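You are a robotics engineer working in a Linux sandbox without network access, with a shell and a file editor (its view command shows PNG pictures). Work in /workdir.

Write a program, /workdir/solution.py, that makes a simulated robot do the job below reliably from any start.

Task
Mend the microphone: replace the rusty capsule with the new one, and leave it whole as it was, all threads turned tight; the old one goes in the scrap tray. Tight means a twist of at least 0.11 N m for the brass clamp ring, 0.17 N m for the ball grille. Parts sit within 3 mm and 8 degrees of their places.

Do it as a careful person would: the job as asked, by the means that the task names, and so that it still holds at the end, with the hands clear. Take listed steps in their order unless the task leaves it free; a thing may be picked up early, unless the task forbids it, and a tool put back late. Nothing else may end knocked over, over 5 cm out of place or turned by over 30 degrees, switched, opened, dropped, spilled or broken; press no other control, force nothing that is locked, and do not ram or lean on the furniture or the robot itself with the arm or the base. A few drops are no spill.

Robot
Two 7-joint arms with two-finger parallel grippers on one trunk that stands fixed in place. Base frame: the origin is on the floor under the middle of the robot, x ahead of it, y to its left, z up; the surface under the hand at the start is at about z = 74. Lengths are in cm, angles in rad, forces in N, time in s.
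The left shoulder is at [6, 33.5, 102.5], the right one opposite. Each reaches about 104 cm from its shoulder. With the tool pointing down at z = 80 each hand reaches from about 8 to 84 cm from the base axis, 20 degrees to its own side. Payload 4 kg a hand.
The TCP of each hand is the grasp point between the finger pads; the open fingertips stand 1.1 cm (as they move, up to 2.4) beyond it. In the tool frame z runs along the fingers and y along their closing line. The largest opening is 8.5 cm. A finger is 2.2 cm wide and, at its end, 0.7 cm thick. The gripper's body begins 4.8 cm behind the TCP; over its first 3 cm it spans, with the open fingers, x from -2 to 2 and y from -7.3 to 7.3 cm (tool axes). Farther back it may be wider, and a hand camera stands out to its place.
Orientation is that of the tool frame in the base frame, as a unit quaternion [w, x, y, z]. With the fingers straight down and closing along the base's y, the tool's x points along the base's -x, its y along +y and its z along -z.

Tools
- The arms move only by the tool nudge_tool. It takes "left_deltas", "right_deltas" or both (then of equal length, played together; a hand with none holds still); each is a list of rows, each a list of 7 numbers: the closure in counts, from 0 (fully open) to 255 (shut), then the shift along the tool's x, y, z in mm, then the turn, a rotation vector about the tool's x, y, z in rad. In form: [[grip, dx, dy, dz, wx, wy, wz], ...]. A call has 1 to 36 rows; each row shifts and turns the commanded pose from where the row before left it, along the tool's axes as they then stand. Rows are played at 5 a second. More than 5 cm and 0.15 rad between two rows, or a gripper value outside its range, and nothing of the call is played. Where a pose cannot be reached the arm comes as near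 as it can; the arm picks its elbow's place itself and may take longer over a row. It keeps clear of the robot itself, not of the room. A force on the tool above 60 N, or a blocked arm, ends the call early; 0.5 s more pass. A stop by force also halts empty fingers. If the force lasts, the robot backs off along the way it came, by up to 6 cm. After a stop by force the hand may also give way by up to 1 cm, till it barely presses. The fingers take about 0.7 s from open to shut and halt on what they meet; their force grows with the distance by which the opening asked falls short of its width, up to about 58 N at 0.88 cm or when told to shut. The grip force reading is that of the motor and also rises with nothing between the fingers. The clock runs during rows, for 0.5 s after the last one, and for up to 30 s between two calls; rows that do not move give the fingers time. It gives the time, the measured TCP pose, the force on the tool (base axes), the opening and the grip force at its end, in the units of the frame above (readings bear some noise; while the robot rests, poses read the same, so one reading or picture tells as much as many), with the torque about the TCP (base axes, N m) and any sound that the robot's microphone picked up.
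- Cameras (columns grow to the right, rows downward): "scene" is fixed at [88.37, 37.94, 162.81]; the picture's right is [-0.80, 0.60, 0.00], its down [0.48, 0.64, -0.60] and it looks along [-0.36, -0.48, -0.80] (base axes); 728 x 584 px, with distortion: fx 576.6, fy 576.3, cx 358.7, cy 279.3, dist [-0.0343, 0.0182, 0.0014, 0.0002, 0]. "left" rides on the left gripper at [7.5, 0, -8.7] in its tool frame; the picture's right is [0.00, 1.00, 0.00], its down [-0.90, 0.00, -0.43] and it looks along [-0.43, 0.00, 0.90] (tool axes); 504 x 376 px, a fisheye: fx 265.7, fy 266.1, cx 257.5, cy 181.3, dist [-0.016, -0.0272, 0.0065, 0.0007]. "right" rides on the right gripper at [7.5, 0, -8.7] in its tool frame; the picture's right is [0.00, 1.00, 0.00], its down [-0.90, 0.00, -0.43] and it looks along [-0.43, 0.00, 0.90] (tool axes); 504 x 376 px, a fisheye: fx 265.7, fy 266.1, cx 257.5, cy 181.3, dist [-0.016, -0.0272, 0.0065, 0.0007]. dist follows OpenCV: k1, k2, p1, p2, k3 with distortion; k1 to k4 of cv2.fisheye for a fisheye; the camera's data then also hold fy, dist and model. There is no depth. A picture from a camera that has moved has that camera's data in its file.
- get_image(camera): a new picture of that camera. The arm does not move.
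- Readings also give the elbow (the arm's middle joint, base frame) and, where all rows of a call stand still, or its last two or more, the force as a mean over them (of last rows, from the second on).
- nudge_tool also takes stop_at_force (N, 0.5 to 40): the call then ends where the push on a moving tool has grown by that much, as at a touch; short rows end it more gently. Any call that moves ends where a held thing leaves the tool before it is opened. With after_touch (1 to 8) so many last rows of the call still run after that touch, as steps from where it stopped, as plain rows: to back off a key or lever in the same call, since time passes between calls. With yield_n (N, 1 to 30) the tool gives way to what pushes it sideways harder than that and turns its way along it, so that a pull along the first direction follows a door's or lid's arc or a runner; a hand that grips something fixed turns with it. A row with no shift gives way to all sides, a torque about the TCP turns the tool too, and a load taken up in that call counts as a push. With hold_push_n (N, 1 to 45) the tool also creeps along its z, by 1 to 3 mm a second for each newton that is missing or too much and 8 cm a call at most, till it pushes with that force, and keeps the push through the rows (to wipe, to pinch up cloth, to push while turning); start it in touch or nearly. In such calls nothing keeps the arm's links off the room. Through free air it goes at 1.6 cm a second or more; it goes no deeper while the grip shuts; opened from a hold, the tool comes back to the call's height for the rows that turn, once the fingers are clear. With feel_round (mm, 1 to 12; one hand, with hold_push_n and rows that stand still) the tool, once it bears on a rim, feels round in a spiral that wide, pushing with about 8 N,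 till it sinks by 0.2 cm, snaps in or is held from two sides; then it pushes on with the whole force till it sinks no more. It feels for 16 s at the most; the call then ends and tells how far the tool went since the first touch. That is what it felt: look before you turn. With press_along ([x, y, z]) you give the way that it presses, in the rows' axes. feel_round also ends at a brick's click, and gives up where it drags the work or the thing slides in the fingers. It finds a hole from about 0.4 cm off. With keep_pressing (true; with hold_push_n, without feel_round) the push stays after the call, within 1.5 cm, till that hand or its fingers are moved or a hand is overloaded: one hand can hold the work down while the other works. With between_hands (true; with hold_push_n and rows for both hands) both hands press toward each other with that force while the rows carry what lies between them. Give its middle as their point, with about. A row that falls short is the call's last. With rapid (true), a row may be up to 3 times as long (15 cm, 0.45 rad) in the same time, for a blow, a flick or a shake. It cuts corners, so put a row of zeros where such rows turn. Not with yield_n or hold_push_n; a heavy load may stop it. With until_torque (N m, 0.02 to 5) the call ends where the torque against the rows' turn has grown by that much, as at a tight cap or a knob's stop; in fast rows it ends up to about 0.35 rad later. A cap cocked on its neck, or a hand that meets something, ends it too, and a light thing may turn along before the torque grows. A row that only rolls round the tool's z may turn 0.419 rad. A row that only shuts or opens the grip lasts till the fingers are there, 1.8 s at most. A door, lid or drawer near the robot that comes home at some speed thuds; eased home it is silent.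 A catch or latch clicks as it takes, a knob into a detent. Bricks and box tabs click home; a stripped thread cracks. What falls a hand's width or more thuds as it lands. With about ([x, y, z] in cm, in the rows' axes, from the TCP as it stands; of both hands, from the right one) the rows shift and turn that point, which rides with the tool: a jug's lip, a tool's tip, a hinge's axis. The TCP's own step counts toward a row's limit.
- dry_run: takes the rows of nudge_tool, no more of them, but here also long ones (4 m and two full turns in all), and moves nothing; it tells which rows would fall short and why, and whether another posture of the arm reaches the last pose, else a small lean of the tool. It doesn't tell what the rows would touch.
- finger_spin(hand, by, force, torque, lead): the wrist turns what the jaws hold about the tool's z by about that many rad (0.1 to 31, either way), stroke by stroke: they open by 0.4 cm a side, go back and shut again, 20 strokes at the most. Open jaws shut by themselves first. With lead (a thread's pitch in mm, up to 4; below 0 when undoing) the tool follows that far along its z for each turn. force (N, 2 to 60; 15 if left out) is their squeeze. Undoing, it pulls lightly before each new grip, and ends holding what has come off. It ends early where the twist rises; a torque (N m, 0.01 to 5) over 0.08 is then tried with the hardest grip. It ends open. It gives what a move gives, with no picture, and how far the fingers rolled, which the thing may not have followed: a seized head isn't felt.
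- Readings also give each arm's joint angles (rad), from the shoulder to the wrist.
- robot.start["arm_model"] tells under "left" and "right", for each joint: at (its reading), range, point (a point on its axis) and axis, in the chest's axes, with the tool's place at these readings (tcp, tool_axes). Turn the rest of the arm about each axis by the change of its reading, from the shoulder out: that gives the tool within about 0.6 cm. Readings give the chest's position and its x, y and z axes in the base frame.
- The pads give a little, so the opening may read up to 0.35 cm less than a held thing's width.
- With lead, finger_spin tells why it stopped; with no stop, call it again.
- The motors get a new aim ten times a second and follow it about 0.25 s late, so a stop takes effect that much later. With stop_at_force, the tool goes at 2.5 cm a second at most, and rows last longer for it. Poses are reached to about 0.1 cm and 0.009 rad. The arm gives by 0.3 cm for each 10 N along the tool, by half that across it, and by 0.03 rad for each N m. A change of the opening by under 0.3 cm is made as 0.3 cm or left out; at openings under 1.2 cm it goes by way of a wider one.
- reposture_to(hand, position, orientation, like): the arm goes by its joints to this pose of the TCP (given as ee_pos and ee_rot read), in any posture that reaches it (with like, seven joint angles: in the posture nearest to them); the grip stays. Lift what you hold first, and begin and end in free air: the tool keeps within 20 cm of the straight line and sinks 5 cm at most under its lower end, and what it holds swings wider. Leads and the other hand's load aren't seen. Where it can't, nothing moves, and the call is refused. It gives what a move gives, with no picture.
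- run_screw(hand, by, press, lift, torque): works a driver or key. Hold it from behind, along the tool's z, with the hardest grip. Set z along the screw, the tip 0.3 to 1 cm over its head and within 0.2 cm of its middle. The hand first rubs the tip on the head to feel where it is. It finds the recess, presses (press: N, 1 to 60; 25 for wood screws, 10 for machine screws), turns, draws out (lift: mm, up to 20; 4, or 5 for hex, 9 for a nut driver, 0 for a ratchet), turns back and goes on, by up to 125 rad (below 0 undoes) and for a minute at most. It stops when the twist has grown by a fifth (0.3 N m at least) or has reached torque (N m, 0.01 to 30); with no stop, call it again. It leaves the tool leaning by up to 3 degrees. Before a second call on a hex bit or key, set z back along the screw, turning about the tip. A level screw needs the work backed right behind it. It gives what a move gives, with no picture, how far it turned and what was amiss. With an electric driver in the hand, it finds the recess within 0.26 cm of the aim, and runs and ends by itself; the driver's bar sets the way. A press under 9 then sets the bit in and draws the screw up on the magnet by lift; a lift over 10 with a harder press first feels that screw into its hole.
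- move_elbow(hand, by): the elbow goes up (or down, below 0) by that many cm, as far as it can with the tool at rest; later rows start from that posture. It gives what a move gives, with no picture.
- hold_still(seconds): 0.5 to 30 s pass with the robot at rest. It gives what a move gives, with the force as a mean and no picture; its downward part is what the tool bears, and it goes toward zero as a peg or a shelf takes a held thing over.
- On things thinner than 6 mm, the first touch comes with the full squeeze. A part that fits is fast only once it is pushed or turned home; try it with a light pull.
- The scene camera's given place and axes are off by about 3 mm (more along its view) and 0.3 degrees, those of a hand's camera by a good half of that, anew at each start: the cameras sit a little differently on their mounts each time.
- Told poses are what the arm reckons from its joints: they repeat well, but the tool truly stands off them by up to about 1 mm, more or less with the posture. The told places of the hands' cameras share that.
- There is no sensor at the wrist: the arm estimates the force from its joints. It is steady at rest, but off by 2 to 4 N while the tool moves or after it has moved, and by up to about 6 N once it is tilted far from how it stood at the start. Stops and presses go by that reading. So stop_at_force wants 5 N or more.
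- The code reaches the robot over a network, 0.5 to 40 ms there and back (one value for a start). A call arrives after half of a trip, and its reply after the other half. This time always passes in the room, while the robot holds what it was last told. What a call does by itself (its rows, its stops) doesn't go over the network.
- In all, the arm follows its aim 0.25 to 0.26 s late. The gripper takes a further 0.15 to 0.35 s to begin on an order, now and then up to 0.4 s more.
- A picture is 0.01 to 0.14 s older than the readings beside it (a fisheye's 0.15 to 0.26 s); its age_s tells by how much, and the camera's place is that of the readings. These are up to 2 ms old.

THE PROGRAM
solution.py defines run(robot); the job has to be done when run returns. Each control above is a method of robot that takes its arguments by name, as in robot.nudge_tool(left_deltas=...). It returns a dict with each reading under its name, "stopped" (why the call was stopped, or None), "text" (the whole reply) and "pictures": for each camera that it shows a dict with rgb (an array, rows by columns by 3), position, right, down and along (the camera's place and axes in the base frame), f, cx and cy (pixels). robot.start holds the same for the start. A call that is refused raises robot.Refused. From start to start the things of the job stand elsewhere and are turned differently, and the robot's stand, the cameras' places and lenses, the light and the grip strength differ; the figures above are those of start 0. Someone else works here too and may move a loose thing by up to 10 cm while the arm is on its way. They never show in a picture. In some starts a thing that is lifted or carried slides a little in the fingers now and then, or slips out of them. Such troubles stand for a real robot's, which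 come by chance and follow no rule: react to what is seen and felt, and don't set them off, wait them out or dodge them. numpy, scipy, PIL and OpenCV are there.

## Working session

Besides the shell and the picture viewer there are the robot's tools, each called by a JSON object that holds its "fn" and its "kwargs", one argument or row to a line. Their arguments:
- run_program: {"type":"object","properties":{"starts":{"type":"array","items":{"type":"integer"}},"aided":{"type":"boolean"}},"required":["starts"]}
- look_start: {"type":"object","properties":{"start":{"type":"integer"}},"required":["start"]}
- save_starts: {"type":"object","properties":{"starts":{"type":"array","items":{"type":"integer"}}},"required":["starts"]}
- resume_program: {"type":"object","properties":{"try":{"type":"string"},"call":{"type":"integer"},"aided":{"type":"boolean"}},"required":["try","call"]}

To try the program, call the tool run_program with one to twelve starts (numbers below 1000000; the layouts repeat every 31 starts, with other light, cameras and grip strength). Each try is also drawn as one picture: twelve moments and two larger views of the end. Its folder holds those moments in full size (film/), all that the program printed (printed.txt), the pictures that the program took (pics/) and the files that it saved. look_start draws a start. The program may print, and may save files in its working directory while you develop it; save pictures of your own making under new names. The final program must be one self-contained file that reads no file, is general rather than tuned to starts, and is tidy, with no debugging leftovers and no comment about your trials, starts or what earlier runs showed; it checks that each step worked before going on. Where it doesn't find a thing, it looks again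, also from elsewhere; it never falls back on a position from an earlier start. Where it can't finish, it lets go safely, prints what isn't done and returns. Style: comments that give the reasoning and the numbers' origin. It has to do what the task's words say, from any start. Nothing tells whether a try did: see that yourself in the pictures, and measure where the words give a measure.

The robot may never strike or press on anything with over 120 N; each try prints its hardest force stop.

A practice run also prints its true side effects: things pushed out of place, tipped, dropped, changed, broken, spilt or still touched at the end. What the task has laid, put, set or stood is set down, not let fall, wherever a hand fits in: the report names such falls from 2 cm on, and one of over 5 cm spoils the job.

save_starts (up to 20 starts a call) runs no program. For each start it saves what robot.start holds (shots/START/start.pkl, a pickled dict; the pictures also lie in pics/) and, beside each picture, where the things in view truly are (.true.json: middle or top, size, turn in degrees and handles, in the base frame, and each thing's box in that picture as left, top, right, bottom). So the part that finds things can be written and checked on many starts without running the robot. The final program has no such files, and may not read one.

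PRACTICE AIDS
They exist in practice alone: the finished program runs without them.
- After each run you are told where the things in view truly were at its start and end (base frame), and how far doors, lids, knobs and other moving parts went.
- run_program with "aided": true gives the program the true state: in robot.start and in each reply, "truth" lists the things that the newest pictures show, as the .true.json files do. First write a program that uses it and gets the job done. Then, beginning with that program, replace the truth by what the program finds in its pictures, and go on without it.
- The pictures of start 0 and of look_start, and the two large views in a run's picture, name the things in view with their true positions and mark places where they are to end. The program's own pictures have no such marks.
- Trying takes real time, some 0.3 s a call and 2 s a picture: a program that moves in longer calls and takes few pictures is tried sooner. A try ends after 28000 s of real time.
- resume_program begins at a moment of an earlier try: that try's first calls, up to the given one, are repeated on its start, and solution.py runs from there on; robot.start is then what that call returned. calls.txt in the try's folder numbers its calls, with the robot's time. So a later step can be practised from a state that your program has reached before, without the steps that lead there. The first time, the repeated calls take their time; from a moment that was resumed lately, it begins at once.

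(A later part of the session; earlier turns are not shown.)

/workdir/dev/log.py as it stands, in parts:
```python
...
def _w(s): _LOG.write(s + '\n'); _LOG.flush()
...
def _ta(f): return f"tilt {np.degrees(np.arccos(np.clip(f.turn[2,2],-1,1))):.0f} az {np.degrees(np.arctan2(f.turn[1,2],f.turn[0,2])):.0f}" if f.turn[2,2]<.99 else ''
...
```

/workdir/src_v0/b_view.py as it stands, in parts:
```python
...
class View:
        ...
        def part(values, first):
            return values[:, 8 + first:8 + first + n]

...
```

{"fn": "run_program", "kwargs": {
  "starts": [273,274,275,276,277,278,279,280,281,282,283,284],
  "aided": true
}}

```text
start 273: the program ran to its end; ended at 251 s after 125 calls; force stops 0; side effects: none; picture: runs/044_start273/film.png
truly, at the start (base frame, cm): new capsule middle [63.6, -6.3, 76.7], turned 84.0 degrees; ball grille middle [59.0, 6.0, 89.7], turned 90.0 degrees; scrap tray top [52.2, 25.6, 74.4], turned 95.0 degrees; microphone leaflet middle [33.0, -7.0, 87.3], turned 89.0 degrees; microphone handle middle [59.0, 6.0, 82.0], turned 90.0 degrees; scrap tray middle [52.2, 25.6, 75.2], turned 95.0 degrees; capsule block middle [63.6, -6.3, 74.9], turned 84.0 degrees; service stand middle [59.0, 6.0, 76.8], turned 90.0 degrees
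truly, at the end (base frame, cm): black pop filter middle [60.5, -16.5, 75.4], turned 90.0 degrees; new capsule middle [43.8, -2.7, 75.1], turned 6.0 degrees; brass clamp ring middle [53.1, -24.0, 74.7], turned 119.0 degrees; ball grille middle [52.9, -8.9, 76.9], turned 99.0 degrees; rusty capsule middle [51.9, 25.6, 76.2], turned 91.0 degrees; scrap tray top [52.2, 25.7, 74.4], turned 95.0 degrees; microphone handle middle [59.0, 6.0, 82.0], turned 90.0 degrees; capsule block middle [63.6, -6.3, 74.9], turned 84.0 degrees; service stand middle [59.0, 6.0, 76.8], turned 90.0 degrees; microphone leaflet middle [33.0, -7.0, 87.3], turned 89.0 degrees; scrap tray middle [52.2, 25.7, 75.2], turned 95.0 degrees
LET GO new capsule at [ 1. -3. 24.]
Trouble: the new capsule was let go.
part))
                                                                          ~~~~~~~~~~~~^^^^^^^^^^^^^^^^^^
  File "solution.py", line 1206, in _logattempt
    return _attempt(self, step, *a)
  File "solution.py", line 1077, in attempt
    step(*parts)
    ~~~~^^^^^^^^
  File "solution.py", line 1024, in mount
    self.fetch(part)
    ~~~~~~~~~~^^^^^^
  File "solution.py", line 757, in fetch
    fit, view = self.search(part)
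                ~~~~~~~~~~~^^^^^^
  File "solution.py", line 553, in search
    fit = self.posture(thing, (fit.place + thing.height / 2 * fit.turn[:, 2])[:2])
  File "solution.py", line 1167, in _logposture
    out = _posture(self, part, xy); _w(f"     POSTURE {part.name} {np.round(out[0],2)} q={out[2]:.2f} {_ta(out)}"); return out
                                                                            ~~~^^^
TypeError: 'NoneType' object is not subscriptable

real 1259 s, cpu 5 s

start 274: the program ran to its end; ended at 778 s after 434 calls; force stops 0; side effects: none; picture: runs/044_start274/film.png
truly, at the start (base frame, cm): new capsule middle [60.1, -16.7, 76.7], turned 81.0 degrees; ball grille middle [59.0, 1.0, 89.7], turned 90.0 degrees; scrap tray top [63.6, 17.9, 74.4], turned 115.0 degrees; microphone leaflet middle [37.8, 10.2, 87.3], turned 97.0 degrees; microphone handle middle [59.0, 1.0, 82.0], turned 90.0 degrees; capsule block middle [60.1, -16.7, 74.9], turned 81.0 degrees; service stand middle [59.0, 1.0, 76.8], turned 90.0 degrees
truly, at the end (base frame, cm): ball grille middle [59.0, 1.0, 89.7], turned -92.0 degrees; rusty capsule middle [63.4, 18.0, 76.2], turned 91.0 degrees; scrap tray top [63.6, 17.9, 74.4], turned 115.0 degrees; microphone handle middle [59.0, 1.0, 82.0], turned 90.0 degrees; capsule block middle [59.5, -16.7, 74.9], turned 81.0 degrees; service stand middle [59.0, 1.0, 76.8], turned 90.0 degrees; microphone leaflet middle [37.8, 10.2, 87.3], turned 97.0 degrees; scrap tray middle [63.6, 17.9, 75.2], turned 115.0 degrees
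LET GO new capsule at [  1. -18.  21.]
Trouble: the new capsule was let go.
Trouble: the right arm stopped in row 2 (right hand): the held thing left the tool; the commanded pose is now the measured one.
MOUNTED new capsule True
LET GO clamp ring at [  1. -34.  23.]
Trouble: the clamp ring was let go.
The clamp ring is tight: 0.20 N m after 12.6 rad.
MOUNTED clamp ring True
LET GO pop filter at [ 2. -7. 24.]
Trouble: the pop filter was let go.
Trouble: the pop filter has left the fingers.
Trouble: the right arm stopped in row 1 (right hand): the held thing left the tool; the commanded pose is now the measured one.
MOUNTED pop filter True
LET GO ball grille at [ -6. -26.  17.]
Trouble: the ball grille was let go.
Trouble: the left hand had to make way for the ball grille.
The ball grille is tight: 0.45 N m after 15.8 rad.
MOUNTED ball grille True
real 3982 s, cpu 24 s

start 275: the program ran to its end; ended at 961 s after 533 calls; force stops 0; side effects: none; picture: runs/044_start275/film.png
truly, at the start (base frame, cm): new capsule middle [57.5, -28.4, 76.7], turned 68.0 degrees; ball grille middle [59.0, -9.0, 89.7], turned 90.0 degrees; scrap tray top [59.9, 7.9, 74.4], turned 78.0 degrees; microphone leaflet middle [40.6, -6.8, 87.3], turned 90.0 degrees; microphone handle middle [59.0, -9.0, 82.0], turned 90.0 degrees; scrap tray middle [59.9, 7.9, 75.2], turned 78.0 degrees; capsule block middle [57.5, -28.4, 74.9], turned 68.0 degrees; service stand middle [59.0, -9.0, 76.8], turned 90.0 degrees
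truly, at the end (base frame, cm): black pop filter middle [66.6, -33.5, 75.4], turned 104.0 degrees; new capsule middle [62.6, -43.5, 75.1], turned -113.0 degrees; brass clamp ring middle [44.1, -30.2, 75.6], turned -14.0 degrees; ball grille middle [66.2, -22.2, 76.9], turned 21.0 degrees; rusty capsule middle [59.6, 7.9, 76.2], turned 90.0 degrees; scrap tray top [59.9, 8.0, 74.4], turned 78.0 degrees; capsule block middle [57.5, -28.4, 74.9], turned 68.0 degrees; microphone handle middle [59.1, -9.0, 82.0], turned 87.0 degrees; service stand middle [59.1, -9.0, 76.8], turned 90.0 degrees
LET GO new capsule at [ 0.  0. 24.]
Trouble: the new capsule was let go.
Trouble: the right arm fell short.
Trouble: the right arm fell short.
Trouble: the right arm fell short.
Trouble: the right arm fell short.
Trouble: the right arm fell short.
Trouble: the right arm fell short.
Trouble: the right arm fell short.
MOUNTED new capsule False
LET GO clamp ring at [ -5. -24.  23.]
Trouble: the clamp ring was let go.
Trouble: the clamp ring wasn't found.
Trouble: the clamp ring wasn't found.
Trouble: the clamp ring wasn't found.
Trouble: the clamp ring wasn't found.
part))
                                                                          ~~~~~~~~~~~~^^^^^^^^^^^^^^^^^^
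  File "solution.py", line 1206, in _logattempt
    return _attempt(self, step, *a)
  File "solution.py", line 1077, in attempt
    step(*parts)
    ~~~~^^^^^^^^
  File "solution.py", line 1024, in mount
    self.fetch(part)
    ~~~~~~~~~~^^^^^^
  File "solution.py", line 757, in fetch
    fit, view = self.search(part)
                ~~~~~~~~~~~^^^^^^
  File "solution.py", line 553, in search
    fit = self.posture(thing, (fit.place + thing.height / 2 * fit.turn[:, 2])[:2])
  File "solution.py", line 1167, in _logposture
    out = _posture(self, part, xy); _w(f"     POSTURE {part.name} {np.round(out[0],2)} q={out[2]:.2f} {_ta(out)}"); return out
                                                                            ~~~^^^
TypeError: 'NoneType' object is not subscriptable

real 4108 s, cpu 21 s

start 276: the program ran to its end; ended at 1281 s after 688 calls; force stops 0; side effects: none; picture: runs/044_start276/film.png
truly, at the start (base frame, cm): new capsule middle [60.9, -21.5, 76.7], turned 72.0 degrees; ball grille middle [64.0, -4.0, 89.7], turned 90.0 degrees; scrap tray top [68.6, 12.6, 74.4], turned 72.0 degrees; microphone leaflet middle [43.9, -2.9, 87.3], turned 94.0 degrees; microphone handle middle [64.0, -4.0, 82.0], turned 90.0 degrees
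truly, at the end (base frame, cm): black pop filter middle [63.2, -39.3, 75.6], turned -165.0 degrees; new capsule middle [67.9, -39.8, 75.1], turned 65.0 degrees; ball grille middle [64.0, -4.0, 89.7], turned -85.0 degrees; rusty capsule middle [68.4, 12.8, 76.2], turned 90.0 degrees; scrap tray top [68.6, 12.7, 74.4], turned 72.0 degrees; microphone handle middle [64.0, -4.0, 82.0], turned 90.0 degrees; capsule block middle [60.9, -21.5, 74.9], turned 72.0 degrees; service stand middle [64.0, -4.0, 76.8], turned 90.0 degrees; microphone leaflet middle [43.9, -2.9, 87.3], turned 94.0 degrees; scrap tray middle [68.6, 12.7, 75.2], turned 72.0 degrees
LET GO new capsule at [ -3. -17.  24.]
Trouble: the new capsule was let go.
Trouble: the right arm fell short.
Trouble: the right arm fell short.
Trouble: the right arm fell short.
Trouble: the right arm fell short.
Trouble: the right arm fell short.
Trouble: the right arm fell short.
Trouble: the right arm fell short.
MOUNTED new capsule False
LET GO clamp ring at [ -2. -10.  23.]
Trouble: the clamp ring was let go.
Trouble: the right arm stopped in row 5 (right hand): the held thing left the tool; the commanded pose is now the measured one.
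The clamp ring is tight: 0.21 N m after 12.6 rad.
MOUNTED clamp ring True
LET GO pop filter at [ 1. -7. 24.]
Trouble: the pop filter was let go.
Trouble: the fingers met something at the pop filter.
Trouble: the fingers met something at the pop filter.
Trouble: the fingers met something at the pop filter.
Trouble: the fingers met something at the pop filter.
Trouble: the fingers met something at the pop filter.
Trouble: the right arm stopped in row 9 (right hand): the held thing left the tool; the commanded pose is now the measured one.
Trouble: the fingers met something at the pop filter.
MOUNTED pop filter False
LET GO ball grille at [  7. -16.  24.]
Trouble: the ball grille was let go.
Trouble: the ball grille had fallen over, and has been set upright.
The ball grille is tight: 0.29 N m after 15.8 rad.
MOUNTED ball grille True
real 5529 s, cpu 34 s

start 277: the program ran to its end; ended at 1111 s after 689 calls; force stops 0; side effects: mr handle tipped; mr handle was pushed out of place; picture: runs/044_start277/film.png
truly, at the start (base frame, cm): new capsule middle [69.7, -16.0, 76.7], turned 61.0 degrees; ball grille middle [64.0, -4.0, 89.7], turned 90.0 degrees; scrap tray top [65.7, 14.4, 74.4], turned 75.0 degrees; microphone leaflet middle [41.0, 9.3, 87.3], turned 93.0 degrees; microphone handle middle [64.0, -4.0, 82.0], turned 90.0 degrees
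truly, at the end (base frame, cm): black pop filter middle [59.5, -25.7, 75.4], turned -94.0 degrees; new capsule middle [61.8, -11.3, 75.1], turned 83.0 degrees; brass clamp ring middle [66.5, -23.8, 76.0], turned -177.0 degrees; ball grille middle [70.1, -34.7, 76.9], turned 121.0 degrees; rusty capsule middle [65.5, 14.4, 76.2], turned 100.0 degrees; scrap tray top [65.9, 14.6, 74.4], turned 74.0 degrees; microphone handle middle [66.3, -17.5, 75.6], turned 1.0 degrees; capsule block middle [72.8, -16.5, 74.9], turned 84.0 degrees; service stand middle [64.0, -4.3, 76.8], turned 89.0 degrees; microphone leaflet middle [38.7, 9.5, 87.3], turned 90.0 degrees; scrap tray middle [65.9, 14.6, 75.2], turned 74.0 degrees
LET GO new capsule at [ 1. -3. 24.]
Trouble: the new capsule was let go.
Trouble: the fingers met something at the new capsule.
Trouble: the fingers met something at the new capsule.
Trouble: the fingers met something at the new capsule.
Trouble: the fingers met something at the new capsule.
Trouble: the fingers met something at the new capsule.
Trouble: the fingers met something at the new capsule.
Trouble: the fingers met something at the new capsule.
MOUNTED new capsule False
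LET GO clamp ring at [ -6. -30.  23.]
Trouble: the clamp ring was let go.
The clamp ring is tight: 0.25 N m after 12.5 rad.
MOUNTED clamp ring True
LET GO pop filter at [  2. -22.  20.]
Trouble: the pop filter was let go.
Trouble: the pop filter had fallen over, and has been set upright.
Trouble: the pop filter doesn't go down.
Trouble: the pop filter doesn't go down.
Trouble: the pop filter doesn't go down.
Trouble: the right arm stopped in row 10 (left hand): the held thing left the tool; the commanded pose is now the measured one.
Trouble: the pop filter doesn't go down.
Trouble: the pop filter doesn't go down.
MOUNTED pop filter False
LET GO ball grille at [-10. -12.  24.]
Trouble: the ball grille was let go.
Trouble: the ball grille had fallen over, and has been set upright.
Trouble: the clamp ring wasn't seen on the microphone.
Trouble: the clamp ring wasn't seen on the microphone.
Trouble: the clamp ring wasn't seen on the microphone.
Trouble: the clamp ring wasn't seen on the microphone.
Trouble: the clamp ring wasn't seen on the microphone.
Trouble: the clamp ring wasn't seen on the microphone.
MOUNTED ball grille False
Trouble: the clamp ring wasn't seen on the microphone.
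Trouble: the clamp ring wasn't seen on the microphone.
Trouble: the clamp ring wasn't seen on the microphone.
Trouble: the clamp ring wasn't seen on the microphone.
Trouble: the clamp ring wasn't seen on the microphone.
Trouble: the clamp ring wasn't seen on the microphone.
Trouble: the clamp ring wasn't seen on the microphone.
Trouble: the clamp ring wasn't seen on the microphone.
real 4840 s, cpu 29 s

start 278: the program ran to its end; ended at 817 s after 422 calls; force stops 0; side effects: none; picture: runs/044_start278/film.png
truly, at the start (base frame, cm): new capsule middle [63.0, -27.5, 76.7], turned 123.0 degrees; ball grille middle [59.0, -9.0, 89.7], turned 90.0 degrees; scrap tray top [54.2, 13.6, 74.4], turned 109.0 degrees; microphone leaflet middle [34.0, -6.5, 87.3], turned 83.0 degrees; microphone handle middle [59.0, -9.0, 82.0], turned 90.0 degrees; scrap tray middle [54.2, 13.6, 75.2], turned 109.0 degrees
truly, at the end (base frame, cm): black pop filter middle [53.8, -33.5, 75.4], turned 95.0 degrees; new capsule middle [58.0, -43.1, 75.8], turned -45.0 degrees; brass clamp ring middle [59.0, -9.0, 88.5], turned -99.0 degrees; ball grille middle [53.3, -23.0, 76.9], turned 1.0 degrees; rusty capsule middle [59.0, -9.0, 89.3], turned 84.0 degrees; scrap tray top [54.2, 13.6, 74.4], turned 109.0 degrees; capsule block middle [62.9, -27.3, 74.9], turned 123.0 degrees; microphone handle middle [59.0, -9.0, 82.0], turned 92.0 degrees; service stand middle [59.0, -9.0, 76.8], turned 90.0 degrees
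Trouble: the right arm stopped in row 5 (right hand): the held thing left the tool; the commanded pose is now the measured one.
Trouble: the rusty capsule wasn't gripped.
Trouble: the rusty capsule wasn't gripped.
Trouble: the rusty capsule wasn't gripped.
Trouble: the rusty capsule wasn't gripped.
Trouble: the rusty capsule wasn't gripped.
Trouble: the rusty capsule wasn't gripped.
Trouble: the rusty capsule wasn't gripped.
Trouble: the rusty capsule wasn't gripped.
LET GO new capsule at [  4. -18.  18.]
Trouble: the new capsule was let go.
Trouble: the new capsule doesn't go down.
Trouble: the new capsule doesn't go down.
Trouble: the new capsule doesn't go down.
Trouble: the new capsule doesn't go down.
Trouble: the new capsule doesn't go down.
Trouble: the new capsule doesn't go down.
Trouble: the new capsule doesn't go down.
MOUNTED new capsule False
Trouble: the clamp ring wasn't found.
part))
                                                                          ~~~~~~~~~~~~^^^^^^^^^^^^^^^^^^
  File "solution.py", line 1206, in _logattempt
    return _attempt(self, step, *a)
  File "solution.py", line 1077, in attempt
    step(*parts)
    ~~~~^^^^^^^^
  File "solution.py", line 1024, in mount
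    self.fetch(part)
    ~~~~~~~~~~^^^^^^
  File "solution.py", line 757, in fetch
    fit, view = self.search(part)
                ~~~~~~~~~~~^^^^^^
  File "solution.py", line 553, in search
    fit = self.posture(thing, (fit.place + thing.height / 2 * fit.turn[:, 2])[:2])
  File "solution.py", line 1167, in _logposture
    out = _posture(self, part, xy); _w(f"     POSTURE {part.name} {np.round(out[0],2)} q={out[2]:.2f} {_ta(out)}"); return out
                                                                            ~~~^^^
TypeError: 'NoneType' object is not subscriptable

real 4077 s, cpu 14 s

start 279: the program ran to its end; ended at 1216 s after 669 calls; force stops 0; side effects: mr handle is still touched; picture: runs/044_start279/film.png
truly, at the start (base frame, cm): new capsule middle [55.9, -19.2, 76.7], turned 54.0 degrees; ball grille middle [59.0, -4.0, 89.7], turned 90.0 degrees; scrap tray top [57.3, 21.7, 74.4], turned 82.0 degrees; microphone leaflet middle [33.9, -12.4, 87.3], turned 89.0 degrees; microphone handle middle [59.0, -4.0, 82.0], turned 90.0 degrees; capsule block middle [55.9, -19.2, 74.9], turned 54.0 degrees; scrap tray middle [57.3, 21.7, 75.2], turned 82.0 degrees; service stand middle [59.0, -4.0, 76.8], turned 90.0 degrees
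truly, at the end (base frame, cm): black pop filter middle [59.0, -11.7, 75.6], turned -80.0 degrees; new capsule middle [68.0, -36.7, 75.1], turned -85.0 degrees; brass clamp ring middle [59.3, -3.1, 88.3], turned 30.0 degrees; ball grille middle [78.6, -16.5, 76.7], turned 139.0 degrees; microphone handle middle [59.2, -3.2, 82.0], turned 91.0 degrees; service stand middle [59.2, -3.3, 76.8], turned 90.0 degrees; capsule block middle [55.9, -19.2, 74.9], turned 54.0 degrees; microphone leaflet middle [33.9, -12.4, 87.3], turned 89.0 degrees; scrap tray middle [57.4, 21.7, 75.2], turned 82.0 degrees
LET GO new capsule at [ -3. -15.  18.]
Trouble: the new capsule was let go.
Trouble: the right arm fell short.
Trouble: the right arm fell short.
Trouble: the right arm fell short.
Trouble: the right arm stopped in row 13 (right hand): the held thing left the tool; the commanded pose is now the measured one.
Trouble: the right arm stopped in row 13 (right hand): the held thing left the tool; the commanded pose is now the measured one.
Trouble: the right arm fell short.
Trouble: the right arm fell short.
MOUNTED new capsule False
LET GO clamp ring at [ -5. -24.  23.]
Trouble: the clamp ring was let go.
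Trouble: the clamp ring had fallen over, and has been set upright.
Trouble: the right arm stopped in row 2 (right hand): the held thing left the tool; the commanded pose is now the measured one.
The clamp ring is tight: 0.53 N m after 12.8 rad.
MOUNTED clamp ring True
LET GO pop filter at [  2. -12.  24.]
Trouble: the pop filter was let go.
Trouble: the fingers met something at the pop filter.
Trouble: the fingers met something at the pop filter.
Trouble: the fingers met something at the pop filter.
Trouble: the fingers met something at the pop filter.
Trouble: the fingers met something at the pop filter.
Trouble: the fingers met something at the pop filter.
Trouble: the fingers met something at the pop filter.
MOUNTED pop filter False
Trouble: the right arm stopped in row 2 (right hand): the held thing left the tool; the commanded pose is now the measured one.
LET GO ball grille at [  7. -13.  24.]
Trouble: the ball grille was let go.
part))
                                                                          ~~~~~~~~~~~~^^^^^^^^^^^^^^^^^^
  File "solution.py", line 1206, in _logattempt
    return _attempt(self, step, *a)
  File "solution.py", line 1077, in attempt
    step(*parts)
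    ~~~~^^^^^^^^
  File "solution.py", line 1024, in mount
    self.fetch(part)
    ~~~~~~~~~~^^^^^^
  File "solution.py", line 757, in fetch
    fit, view = self.search(part)
                ~~~~~~~~~~~^^^^^^
  File "solution.py", line 553, in search
    fit = self.posture(thing, (fit.place + thing.height / 2 * fit.turn[:, 2])[:2])
  File "solution.py", line 1167, in _logposture
    out = _posture(self, part, xy); _w(f"     POSTURE {part.name} {np.round(out[0],2)} q={out[2]:.2f} {_ta(out)}"); return out
                                                                            ~~~^^^
TypeError: 'NoneType' object is not subscriptable

real 5160 s, cpu 33 s

start 280: the program ran to its end; ended at 681 s after 370 calls; force stops 0; side effects: none; picture: runs/044_start280/film.png
truly, at the start (base frame, cm): new capsule middle [66.9, -14.5, 76.7], turned 75.0 degrees; ball grille middle [64.0, 1.0, 89.7], turned 90.0 degrees; scrap tray top [68.7, 19.5, 74.4], turned 114.0 degrees; microphone leaflet middle [38.0, -1.3, 87.3], turned 93.0 degrees; microphone handle middle [64.0, 1.0, 82.0], turned 90.0 degrees; scrap tray middle [68.7, 19.5, 75.2], turned 114.0 degrees; service stand middle [64.0, 1.0, 76.8], turned 90.0 degrees
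truly, at the end (base frame, cm): black pop filter middle [64.1, 1.0, 90.4], turned -28.0 degrees; brass clamp ring middle [64.1, 1.0, 88.3], turned -168.0 degrees; ball grille middle [78.0, -15.2, 76.9], turned 87.0 degrees; rusty capsule middle [66.6, 19.4, 75.5], turned 130.0 degrees; scrap tray top [68.7, 19.5, 74.4], turned 114.0 degrees; scrap tray middle [68.7, 19.5, 75.2], turned 114.0 degrees; microphone handle middle [64.1, 1.0, 82.0], turned 89.0 degrees; service stand middle [64.1, 1.0, 76.8], turned 90.0 degrees; microphone leaflet middle [38.0, -1.3, 87.3], turned 93.0 degrees; capsule block middle [66.7, -14.6, 74.9], turned 76.0 degrees
LET GO new capsule at [  3. -15.  21.]
Trouble: the new capsule was let go.
MOUNTED new capsule True
LET GO clamp ring at [ -5. -32.  23.]
Trouble: the clamp ring was let go.
The clamp ring is tight: 0.21 N m after 12.6 rad.
MOUNTED clamp ring True
LET GO pop filter at [  2. -15.  24.]
Trouble: the pop filter was let go.
Trouble: the right arm stopped in row 1 (right hand): the held thing left the tool; the commanded pose is now the measured one.
Trouble: the pop filter had fallen over, and has been set upright.
Trouble: the right arm stopped in row 1 (right hand): the held thing left the tool; the commanded pose is now the measured one.
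MOUNTED pop filter True
LET GO ball grille at [ -5. -18.  24.]
Trouble: the ball grille was let go.
part))
                                                                          ~~~~~~~~~~~~^^^^^^^^^^^^^^^^^^
  File "solution.py", line 1206, in _logattempt
    return _attempt(self, step, *a)
  File "solution.py", line 1077, in attempt
    step(*parts)
    ~~~~^^^^^^^^
  File "solution.py", line 1024, in mount
    self.fetch(part)
    ~~~~~~~~~~^^^^^^
  File "solution.py", line 757, in fetch
    fit, view = self.search(part)
                ~~~~~~~~~~~^^^^^^
  File "solution.py", line 553, in search
    fit = self.posture(thing, (fit.place + thing.height / 2 * fit.turn[:, 2])[:2])
  File "solution.py", line 1167, in _logposture
    out = _posture(self, part, xy); _w(f"     POSTURE {part.name} {np.round(out[0],2)} q={out[2]:.2f} {_ta(out)}"); return out
                                                                            ~~~^^^
TypeError: 'NoneType' object is not subscriptable

real 3502 s, cpu 16 s

start 281: the program ran to its end; ended at 900 s after 474 calls; force stops 0; side effects: none; picture: runs/044_start281/film.png
truly, at the start (base frame, cm): new capsule middle [63.0, -11.0, 76.7], turned 62.0 degrees; ball grille middle [64.0, 1.0, 89.7], turned 90.0 degrees; scrap tray top [68.8, 22.2, 74.4], turned 70.0 degrees; microphone leaflet middle [42.8, -0.8, 87.3], turned 101.0 degrees; microphone handle middle [64.0, 1.0, 82.0], turned 90.0 degrees; capsule block middle [63.0, -11.0, 74.9], turned 62.0 degrees; scrap tray middle [68.8, 22.2, 75.2], turned 70.0 degrees; service stand middle [64.0, 1.0, 76.8], turned 90.0 degrees
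truly, at the end (base frame, cm): black pop filter middle [61.1, -8.8, 77.2], turned 7.0 degrees; new capsule middle [81.7, 3.6, 75.1], turned -93.0 degrees; brass clamp ring middle [64.0, 1.0, 88.3], turned 0.0 degrees; ball grille middle [66.6, -21.0, 76.9], turned 110.0 degrees; rusty capsule middle [66.0, 21.2, 75.5], turned 148.0 degrees; scrap tray top [68.8, 22.2, 74.4], turned 70.0 degrees; microphone handle middle [64.0, 1.0, 82.0], turned 90.0 degrees; capsule block middle [62.9, -11.0, 74.9], turned 62.0 degrees; service stand middle [64.0, 1.0, 76.8], turned 90.0 degrees; microphone leaflet middle [42.8, -0.8, 87.3], turned 101.0 degrees; scrap tray middle [68.8, 22.2, 75.2], turned 70.0 degrees
LET GO new capsule at [-0.  0. 24.]
Trouble: the new capsule was let go.
Trouble: the new capsule wasn't gripped.
Trouble: the new capsule wasn't gripped.
Trouble: the new capsule wasn't gripped.
Trouble: the new capsule wasn't gripped.
Trouble: the new capsule wasn't gripped.
Trouble: the new capsule wasn't gripped.
Trouble: the new capsule wasn't gripped.
MOUNTED new capsule False
LET GO clamp ring at [  8. -14.  16.]
Trouble: the clamp ring was let go.
The clamp ring is tight: 0.25 N m after 12.6 rad.
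MOUNTED clamp ring True
Trouble: the right arm stopped in row 1 (right hand): the held thing left the tool; the commanded pose is now the measured one.
Trouble: the pop filter isn't where it was.
LET GO pop filter at [ -3. -10.  24.]
Trouble: the pop filter was let go.
part))
                                                                          ~~~~~~~~~~~~^^^^^^^^^^^^^^^^^^
  File "solution.py", line 1206, in _logattempt
    return _attempt(self, step, *a)
  File "solution.py", line 1077, in attempt
    step(*parts)
    ~~~~^^^^^^^^
  File "solution.py", line 1024, in mount
    self.fetch(part)
    ~~~~~~~~~~^^^^^^
  File "solution.py", line 757, in fetch
    fit, view = self.search(part)
                ~~~~~~~~~~~^^^^^^
  File "solution.py", line 553, in search
    fit = self.posture(thing, (fit.place + thing.height / 2 * fit.turn[:, 2])[:2])
  File "solution.py", line 1167, in _logposture
    out = _posture(self, part, xy); _w(f"     POSTURE {part.name} {np.round(out[0],2)} q={out[2]:.2f} {_ta(out)}"); return out
                                                                            ~~~^^^
TypeError: 'NoneType' object is not subscriptable

real 3713 s, cpu 22 s

start 282: the program ran to its end; ended at 1102 s after 630 calls; force stops 0; side effects: none; picture: runs/044_start282/film.png
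truly, at the start (base frame, cm): new capsule middle [62.2, -28.2, 76.7], turned 71.0 degrees; ball grille middle [59.0, -9.0, 89.7], turned 90.0 degrees; scrap tray top [61.9, 16.6, 74.4], turned 68.0 degrees; microphone leaflet middle [38.3, -4.9, 87.3], turned 85.0 degrees; microphone handle middle [59.0, -9.0, 82.0], turned 90.0 degrees; scrap tray middle [61.9, 16.6, 75.2], turned 68.0 degrees; service stand middle [59.0, -9.0, 76.8], turned 90.0 degrees
truly, at the end (base frame, cm): black pop filter middle [57.9, -25.8, 75.6], turned -111.0 degrees; new capsule middle [80.1, -10.4, 75.1], turned 35.0 degrees; ball grille middle [59.1, -9.0, 89.7], turned 126.0 degrees; rusty capsule middle [61.1, 19.8, 75.5], turned 4.0 degrees; scrap tray top [61.9, 16.6, 74.4], turned 68.0 degrees; microphone handle middle [59.1, -9.0, 82.0], turned 90.0 degrees; service stand middle [59.0, -9.0, 76.8], turned 90.0 degrees; capsule block middle [62.2, -28.2, 74.9], turned 71.0 degrees; microphone leaflet middle [38.3, -4.9, 87.3], turned 85.0 degrees
Trouble: the rusty capsule has left the fingers.
LET GO new capsule at [ 1. -4. 24.]
Trouble: the new capsule was let go.
Trouble: the fingers met something at the new capsule.
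Trouble: the fingers met something at the new capsule.
Trouble: the fingers met something at the new capsule.
Trouble: the fingers met something at the new capsule.
Trouble: the fingers met something at the new capsule.
Trouble: the fingers met something at the new capsule.
Trouble: the fingers met something at the new capsule.
MOUNTED new capsule False
LET GO clamp ring at [  8. -29.  20.]
Trouble: the clamp ring was let go.
Trouble: the clamp ring had fallen over, and has been set upright.
The clamp ring is tight: 0.24 N m after 12.6 rad.
MOUNTED clamp ring True
Trouble: the right arm stopped in row 1 (right hand): the held thing left the tool; the commanded pose is now the measured one.
LET GO pop filter at [ -4. -18.  24.]
Trouble: the pop filter was let go.
Trouble: the fingers met something at the pop filter.
Trouble: the fingers met something at the pop filter.
Trouble: the fingers met something at the pop filter.
Trouble: the fingers met something at the pop filter.
Trouble: the fingers met something at the pop filter.
Trouble: the fingers met something at the pop filter.
MOUNTED pop filter False
LET GO ball grille at [ -6. -14.  24.]
Trouble: the ball grille was let go.
Trouble: the ball grille had fallen over, and has been set upright.
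The ball grille is tight: 0.37 N m after 15.6 rad.
MOUNTED ball grille True
real 4876 s, cpu 30 s

start 283: the program ran to its end; ended at 1042 s after 601 calls; force stops 0; side effects: mr handle is still touched; picture: runs/044_start283/film.png
truly, at the start (base frame, cm): new capsule middle [64.3, -20.7, 76.7], turned 94.0 degrees; ball grille middle [59.0, -4.0, 89.7], turned 90.0 degrees; scrap tray top [64.3, 17.6, 74.4], turned 109.0 degrees; microphone leaflet middle [36.2, -12.0, 87.3], turned 80.0 degrees; microphone handle middle [59.0, -4.0, 82.0], turned 90.0 degrees
truly, at the end (base frame, cm): black pop filter middle [59.0, -3.9, 90.3], turned -1.0 degrees; new capsule middle [59.0, -4.0, 89.3], turned 111.0 degrees; brass clamp ring middle [64.1, -20.6, 76.5], turned -154.0 degrees; ball grille middle [51.9, -37.4, 76.9], turned 158.0 degrees; rusty capsule middle [64.1, 17.7, 76.2], turned 89.0 degrees; scrap tray top [64.3, 17.6, 74.4], turned 109.0 degrees; microphone handle middle [59.0, -4.0, 82.0], turned 89.0 degrees; service stand middle [59.0, -4.0, 76.8], turned 90.0 degrees; capsule block middle [64.9, -20.9, 74.9], turned 93.0 degrees; microphone leaflet middle [36.2, -12.0, 87.3], turned 80.0 degrees; scrap tray middle [64.3, 17.6, 75.2], turned 109.0 degrees
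LET GO new capsule at [  5. -17.  24.]
Trouble: the new capsule was let go.
MOUNTED new capsule True
LET GO clamp ring at [ 2. -7. 23.]
Trouble: the clamp ring was let go.
Trouble: the clamp ring wasn't found.
Trouble: the clamp ring wasn't found.
Trouble: the clamp ring wasn't found.
Trouble: the clamp ring wasn't found.
Trouble: the clamp ring wasn't found.
Trouble: the clamp ring wasn't found.
Trouble: the clamp ring wasn't found.
MOUNTED clamp ring False
LET GO pop filter at [ -2. -24.  24.]
Trouble: the pop filter was let go.
Trouble: the pop filter doesn't go down.
Trouble: the pop filter doesn't go down.
Trouble: the pop filter had fallen over, and has been set upright.
MOUNTED pop filter True
LET GO ball grille at [ -5. -14.  20.]
Trouble: the ball grille was let go.
Trouble: the ball grille had fallen over, and has been set upright.
part))
                                                                          ~~~~~~~~~~~~^^^^^^^^^^^^^^^^^^
  File "solution.py", line 1206, in _logattempt
    return _attempt(self, step, *a)
  File "solution.py", line 1077, in attempt
    step(*parts)
    ~~~~^^^^^^^^
  File "solution.py", line 1024, in mount
    self.fetch(part)
    ~~~~~~~~~~^^^^^^
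  File "solution.py", line 757, in fetch
    fit, view = self.search(part)
                ~~~~~~~~~~~^^^^^^
  File "solution.py", line 553, in search
    fit = self.posture(thing, (fit.place + thing.height / 2 * fit.turn[:, 2])[:2])
  File "solution.py", line 1167, in _logposture
    out = _posture(self, part, xy); _w(f"     POSTURE {part.name} {np.round(out[0],2)} q={out[2]:.2f} {_ta(out)}"); return out
                                                                            ~~~^^^
TypeError: 'NoneType' object is not subscriptable

real 4441 s, cpu 29 s

start 284: the program ran to its end; ended at 731 s after 394 calls; force stops 0; side effects: none; picture: runs/044_start284/film.png
truly, at the start (base frame, cm): new capsule middle [63.8, -24.1, 76.7], turned 100.0 degrees; ball grille middle [59.0, -9.0, 89.7], turned 90.0 degrees; scrap tray top [59.5, 13.1, 74.4], turned 98.0 degrees; microphone leaflet middle [36.9, -10.4, 87.3], turned 97.0 degrees; microphone handle middle [59.0, -9.0, 82.0], turned 90.0 degrees; capsule block middle [63.8, -24.1, 74.9], turned 100.0 degrees; scrap tray middle [59.5, 13.1, 75.2], turned 98.0 degrees; service stand middle [59.0, -9.0, 76.8], turned 90.0 degrees
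truly, at the end (base frame, cm): ball grille middle [59.1, -9.0, 89.7], turned -81.0 degrees; rusty capsule middle [59.3, 13.2, 76.2], turned 90.0 degrees; scrap tray top [59.5, 13.1, 74.4], turned 98.0 degrees; microphone handle middle [59.1, -9.0, 82.0], turned 90.0 degrees; capsule block middle [66.5, -24.4, 74.9], turned 76.0 degrees; service stand middle [59.1, -9.0, 76.8], turned 90.0 degrees; microphone leaflet middle [36.9, -10.4, 87.3], turned 97.0 degrees; scrap tray middle [59.5, 13.1, 75.2], turned 98.0 degrees
LET GO new capsule at [  5. -15.  18.]
Trouble: the new capsule was let go.
Trouble: the new capsule had fallen over, and has been set upright.
MOUNTED new capsule True
LET GO clamp ring at [  6. -23.  23.]
Trouble: the clamp ring was let go.
The clamp ring is tight: 0.40 N m after 12.8 rad.
MOUNTED clamp ring True
LET GO pop filter at [ -2. -24.  24.]
Trouble: the pop filter was let go.
MOUNTED pop filter True
LET GO ball grille at [ -6. -14.  17.]
Trouble: the ball grille was let go.
Trouble: the ball grille had fallen over, and has been set upright.
The ball grille is tight: 0.31 N m after 15.6 rad.
MOUNTED ball grille True
real 3922 s, cpu 18 s
```

```bash
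cd /workdir; python3 - <<'E'
s=open('dev/log.py').read()
s=s.replace('''_w(f"     POSTURE {part.name} {np.round(out[0],2)} q={out[2]:.2f} {_ta(out)}"); return out''','''_w(f"     POSTURE {part.name} at {np.round(xy,1)} " + (f"{np.round(out[0],2)} q={out[2]:.2f} {_ta(out)}" if out else 'none')); return out''')
open('dev/log.py','w').write(s)
E
cat dev/lg.sh; grep -n 'PRINT' runs/044_start278/log.txt | head -3; n=$(grep -n 'PRINT' runs/044_start278/log.txt | head -1 | cut -d: -f1); sed -n "$((n-8)),$((n+22))p" runs/044_start278/log.txt | cut -c1-330
```

```text
#!/bin/bash
# lg.sh run from to : compact log
awk -v a=$2 -v b=$3 '/^#/{n=substr($1,2)+0} n>=a&&n<=b' runs/$1/log.txt | sed -E 's/ Ltz=[-0-9.]+//; s/stopped in row/row/; s/: the force on the tool changed.*//; s/ \(right hand\)//' | cut -c1-${4:-210}
82:PRINT Trouble: the right arm stopped in row 5 (right hand): the held thing left the tool; the commanded pose is now the measured one.
93:PRINT Trouble: the rusty capsule wasn't gripped.
104:PRINT Trouble: the rusty capsule wasn't gripped.
#54 t=144.7 (21) remove:ring/take_off:ring/unscrew:ring R p=[59.04,-9.0,90.11] j7=-2.25 f=[-0.5,-0.7,0.3] tz=-0.05 w=4.39 ff=0.1 Lz=83.17 Lfz=6.3 Ltz=0.24
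#55 t=146.6 (6) remove:ring/take_off:ring/unscrew:ring/grip:ring R p=[59.09,-9.01,90.18] j7=-2.25 f=[0.4,-1.1,-0.8] tz=0.02 w=3.17 ff=28.4 Lz=83.17 Lfz=6.5 Ltz=0.24 TRUTH R[59.1,-9.0,88.4]y46t0 O[59.1,-9.0,89.3]y90t0 H[59.1,-9.0,82.0]y90t0
#56 t=152.3 (31) remove:ring/take_off:ring/unscrew:ring R p=[59.08,-9.02,90.38] j7=2.24 f=[1.1,0.6,-11.3] tz=0.04 w=3.17 ff=27.8 Lz=83.26 Lfz=8.0 Ltz=-0.02 TRUTH R[59.0,-9.1,88.6]y-21t0 O[59.0,-9.1,89.4]y90t0 H[59.0,-9.0,82.1]y90t0
#57 t=158.4 (26) remove:ring/take_off:ring/unscrew:ring R p=[59.05,-9.01,90.16] j7=-2.24 f=[-0.2,-0.8,-0.5] tz=0.07 w=4.37 ff=0.1 Lz=83.19 Lfz=6.6 Ltz=0.09 TRUTH R[59.1,-9.0,88.5]y-21t0 O[59.1,-9.0,89.3]y90t0 H[59.1,-9.0,82.0]y90t0
#58 t=159.6 (6) remove:ring/take_off:ring/unscrew:ring/grip:ring R p=[59.06,-9.02,90.2] j7=-2.24 f=[0.6,-0.6,-0.3] tz=0.06 w=3.17 ff=28.2 Lz=83.19 Lfz=6.4 Ltz=0.08 TRUTH R[59.0,-9.0,88.5]y-21t0 O[59.0,-9.0,89.3]y90t0
#59 t=165.3 (34) remove:ring/take_off:ring/unscrew:ring R p=[59.0,-8.97,90.87] j7=2.25 f=[-0.6,-1.6,-1.3] tz=-0.12 w=3.17 ff=28.5 Lz=83.18 Lfz=5.7 Ltz=0.09 TRUTH R[59.0,-9.0,89.2]y-90t0 O[59.1,-9.0,89.3]y90t0
#60 t=167.5 (10) remove:ring/take_off:ring R p=[59.04,-8.96,94.73] j7=2.27 f=[-0.4,-0.2,-0.9] tz=-0.09 w=3.17 ff=28.9 Lz=83.18 Lfz=6.1 Ltz=0.12 TRUTH R[59.0,-9.0,93.0]y-90t0
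#61 t=169.4 (9) remove:ring/park/travel R p=[58.7,-11.1,96.93] j7=2.00 f=[-0.1,-0.7,-0.5] tz=0.04 w=2.44 ff=0.1 Lz=83.18 Lfz=0.9 Ltz=0.09 STOP stopped in row 5 (right hand): the held thing left the tool; the commanded pose is now the measured one TRUTH R[59.0,-9.2,90.4]y-105t31 O[59.1,-9.0,89.3]y91t0 H[59.1,-9.0,82.0]y91t0
PRINT Trouble: the right arm stopped in row 5 (right hand): the held thing left the tool; the commanded pose is now the measured one.
#62 PIC scene  
#63 PIC right  
#64 PIC left  
#65 t=172.4 (8) recover:ring R p=[58.7,-11.09,96.94] j7=2.00 f=[0.0,-0.7,-0.5] tz=0.03 w=2.44 ff=0.0 Lz=83.18 Lfz=0.5 Ltz=0.12 TRUTH O[59.0,-9.0,89.3]y91t0
#66 t=173.6 (6) recover:ring R p=[58.7,-11.09,96.94] j7=2.00 f=[0.0,-0.8,-0.5] tz=0.03 w=4.45 ff=0.0 Lz=83.18 Lfz=0.4 Ltz=0.09
#67 t=174.3 (3) recover:ring/press_handle L p=[59.03,-8.98,83.18] j7=2.68 f=[-1.7,1.1,0.6] tz=0.09 w=3.17 ff=47.4 TRUTH O[59.1,-9.0,89.3]y91t0
#68 t=175.1 (3) recover:ring/travel R p=[58.7,-11.04,95.45] j7=1.99 f=[-0.9,-0.1,0.2] tz=0.06 w=4.45 ff=0.1 Lz=83.18 Lfz=0.5 Ltz=0.1
#69 t=179.4 (19) scrap:capsule/take_off:capsule/unplug:capsule/straddle:capsule/travel R p=[59.04,-8.98,95.51] j7=-0.39 f=[-0.9,-2.3,-0.4] tz=0.08 w=3.95 ff=0.0 Lz=83.18 Lfz=0.4 Ltz=0.09
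#70 t=181.8 (10) scrap:capsule/take_off:capsule/unplug:capsule/straddle:capsule/descend:capsule R p=[59.02,-8.95,91.37] j7=-0.39 f=[-0.2,-0.4,0.7] tz=0.06 w=3.95 ff=0.2 Lz=83.18 Lfz=0.4 Ltz=0.07
#71 t=182.9 (4) scrap:capsule/take_off:capsule/unplug:capsule/pull:capsule/grip:capsule R p=[59.07,-9.0,91.37] j7=-0.39 f=[0.1,-2.9,1.0] tz=0.07 w=3.41 ff=47.4 Lz=83.19 Lfz=0.8 Ltz=0.13 TRUTH R[59.0,-9.1,90.4]y-104t30 O[59.1,-8.9,89.3]y91t0
PRINT Trouble: the rusty capsule wasn't gripped.
#72 PIC scene  R[59.0,-9.0,90.4]y-104t30 O[59.1,-8.9,89.3]y90t0
#73 PIC right  O[59.0,-8.9,89.3]y90t0
#74 PIC left  O[59.0,-8.9,89.3]y90t1 H[59.0,-9.0,82.0]y91t0
#75 t=186.0 (6) recover R p=[59.06,-8.98,91.37] j7=-0.39 f=[0.1,-3.1,1.3] tz=0.07 w=3.41 ff=47.9 Lz=83.19 Lfz=0.9 Ltz=0.12 TRUTH H[59.0,-9.0,82.0]y91t1
#76 t=187.1 (3) recover R p=[59.05,-8.96,91.36] j7=-0.39 f=[0.6,-0.3,0.6] tz=0.02 w=5.43 ff=0.2 Lz=83.18 Lfz=0.6 Ltz=0.04 TRUTH R[59.0,-9.1,90.4]y-105t31 O[59.0,-9.0,89.3]y90t0 H[59.0,-9.0,82.0]y90t0
#77 t=187.9 (2) recover/press_handle L p=[59.06,-8.96,83.18] j7=2.68 f=[-1.4,1.6,0.8] tz=0.04 w=3.17 ff=47.9 TRUTH O[59.0,-9.0,89.3]y91t0 H[59.0,-9.0,82.0]y91t0
#78 t=189.2 (4) recover/travel R p=[59.03,-8.96,95.53] j7=-0.39 f=[0.3,-0.5,-1.1] tz=0.05 w=5.43 ff=0.0 Lz=83.18 Lfz=0.7 Ltz=0.03
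#79 t=190.4 (3) scrap:capsule/take_off:capsule/unplug:capsule/straddle:capsule/travel R p=[59.03,-8.96,95.52] j7=-0.39 f=[0.2,-0.6,-1.1] tz=0.05 w=3.93 ff=0.0 Lz=83.18 Lfz=0.7 Ltz=0.05 TRUTH O[59.1,-9.0,89.3]y91t0
#80 t=192.8 (10) scrap:capsule/take_off:capsule/unplug:capsule/straddle:capsule/descend:capsule R p=[59.06,-8.96,91.39] j7=-0.39 f=[0.4,-0.6,-0.1] tz=0.03 w=3.93 ff=0.1 Lz=83.16 Lfz=0.6 Ltz=0.03 TRUTH R[59.0,-9.2,90.4]y-105t31
#81 t=194.1 (4) scrap:capsule/take_off:capsule/unplug:capsule/pull:capsule/grip:capsule R p=[59.07,-9.04,91.38] j7=-0.39 f=[-0.2,-2.6,0.4] tz=-0.04 w=3.41 ff=48.4 Lz=83.18 Lfz=1.2 Ltz=0.13 TRUTH R[59.0,-9.1,90.4]y-104t30 O[59.1,-8.9,89.3]y91t0 H[59.1,-9.0,82.0]y91t0
PRINT Trouble: the rusty capsule wasn't gripped.
```

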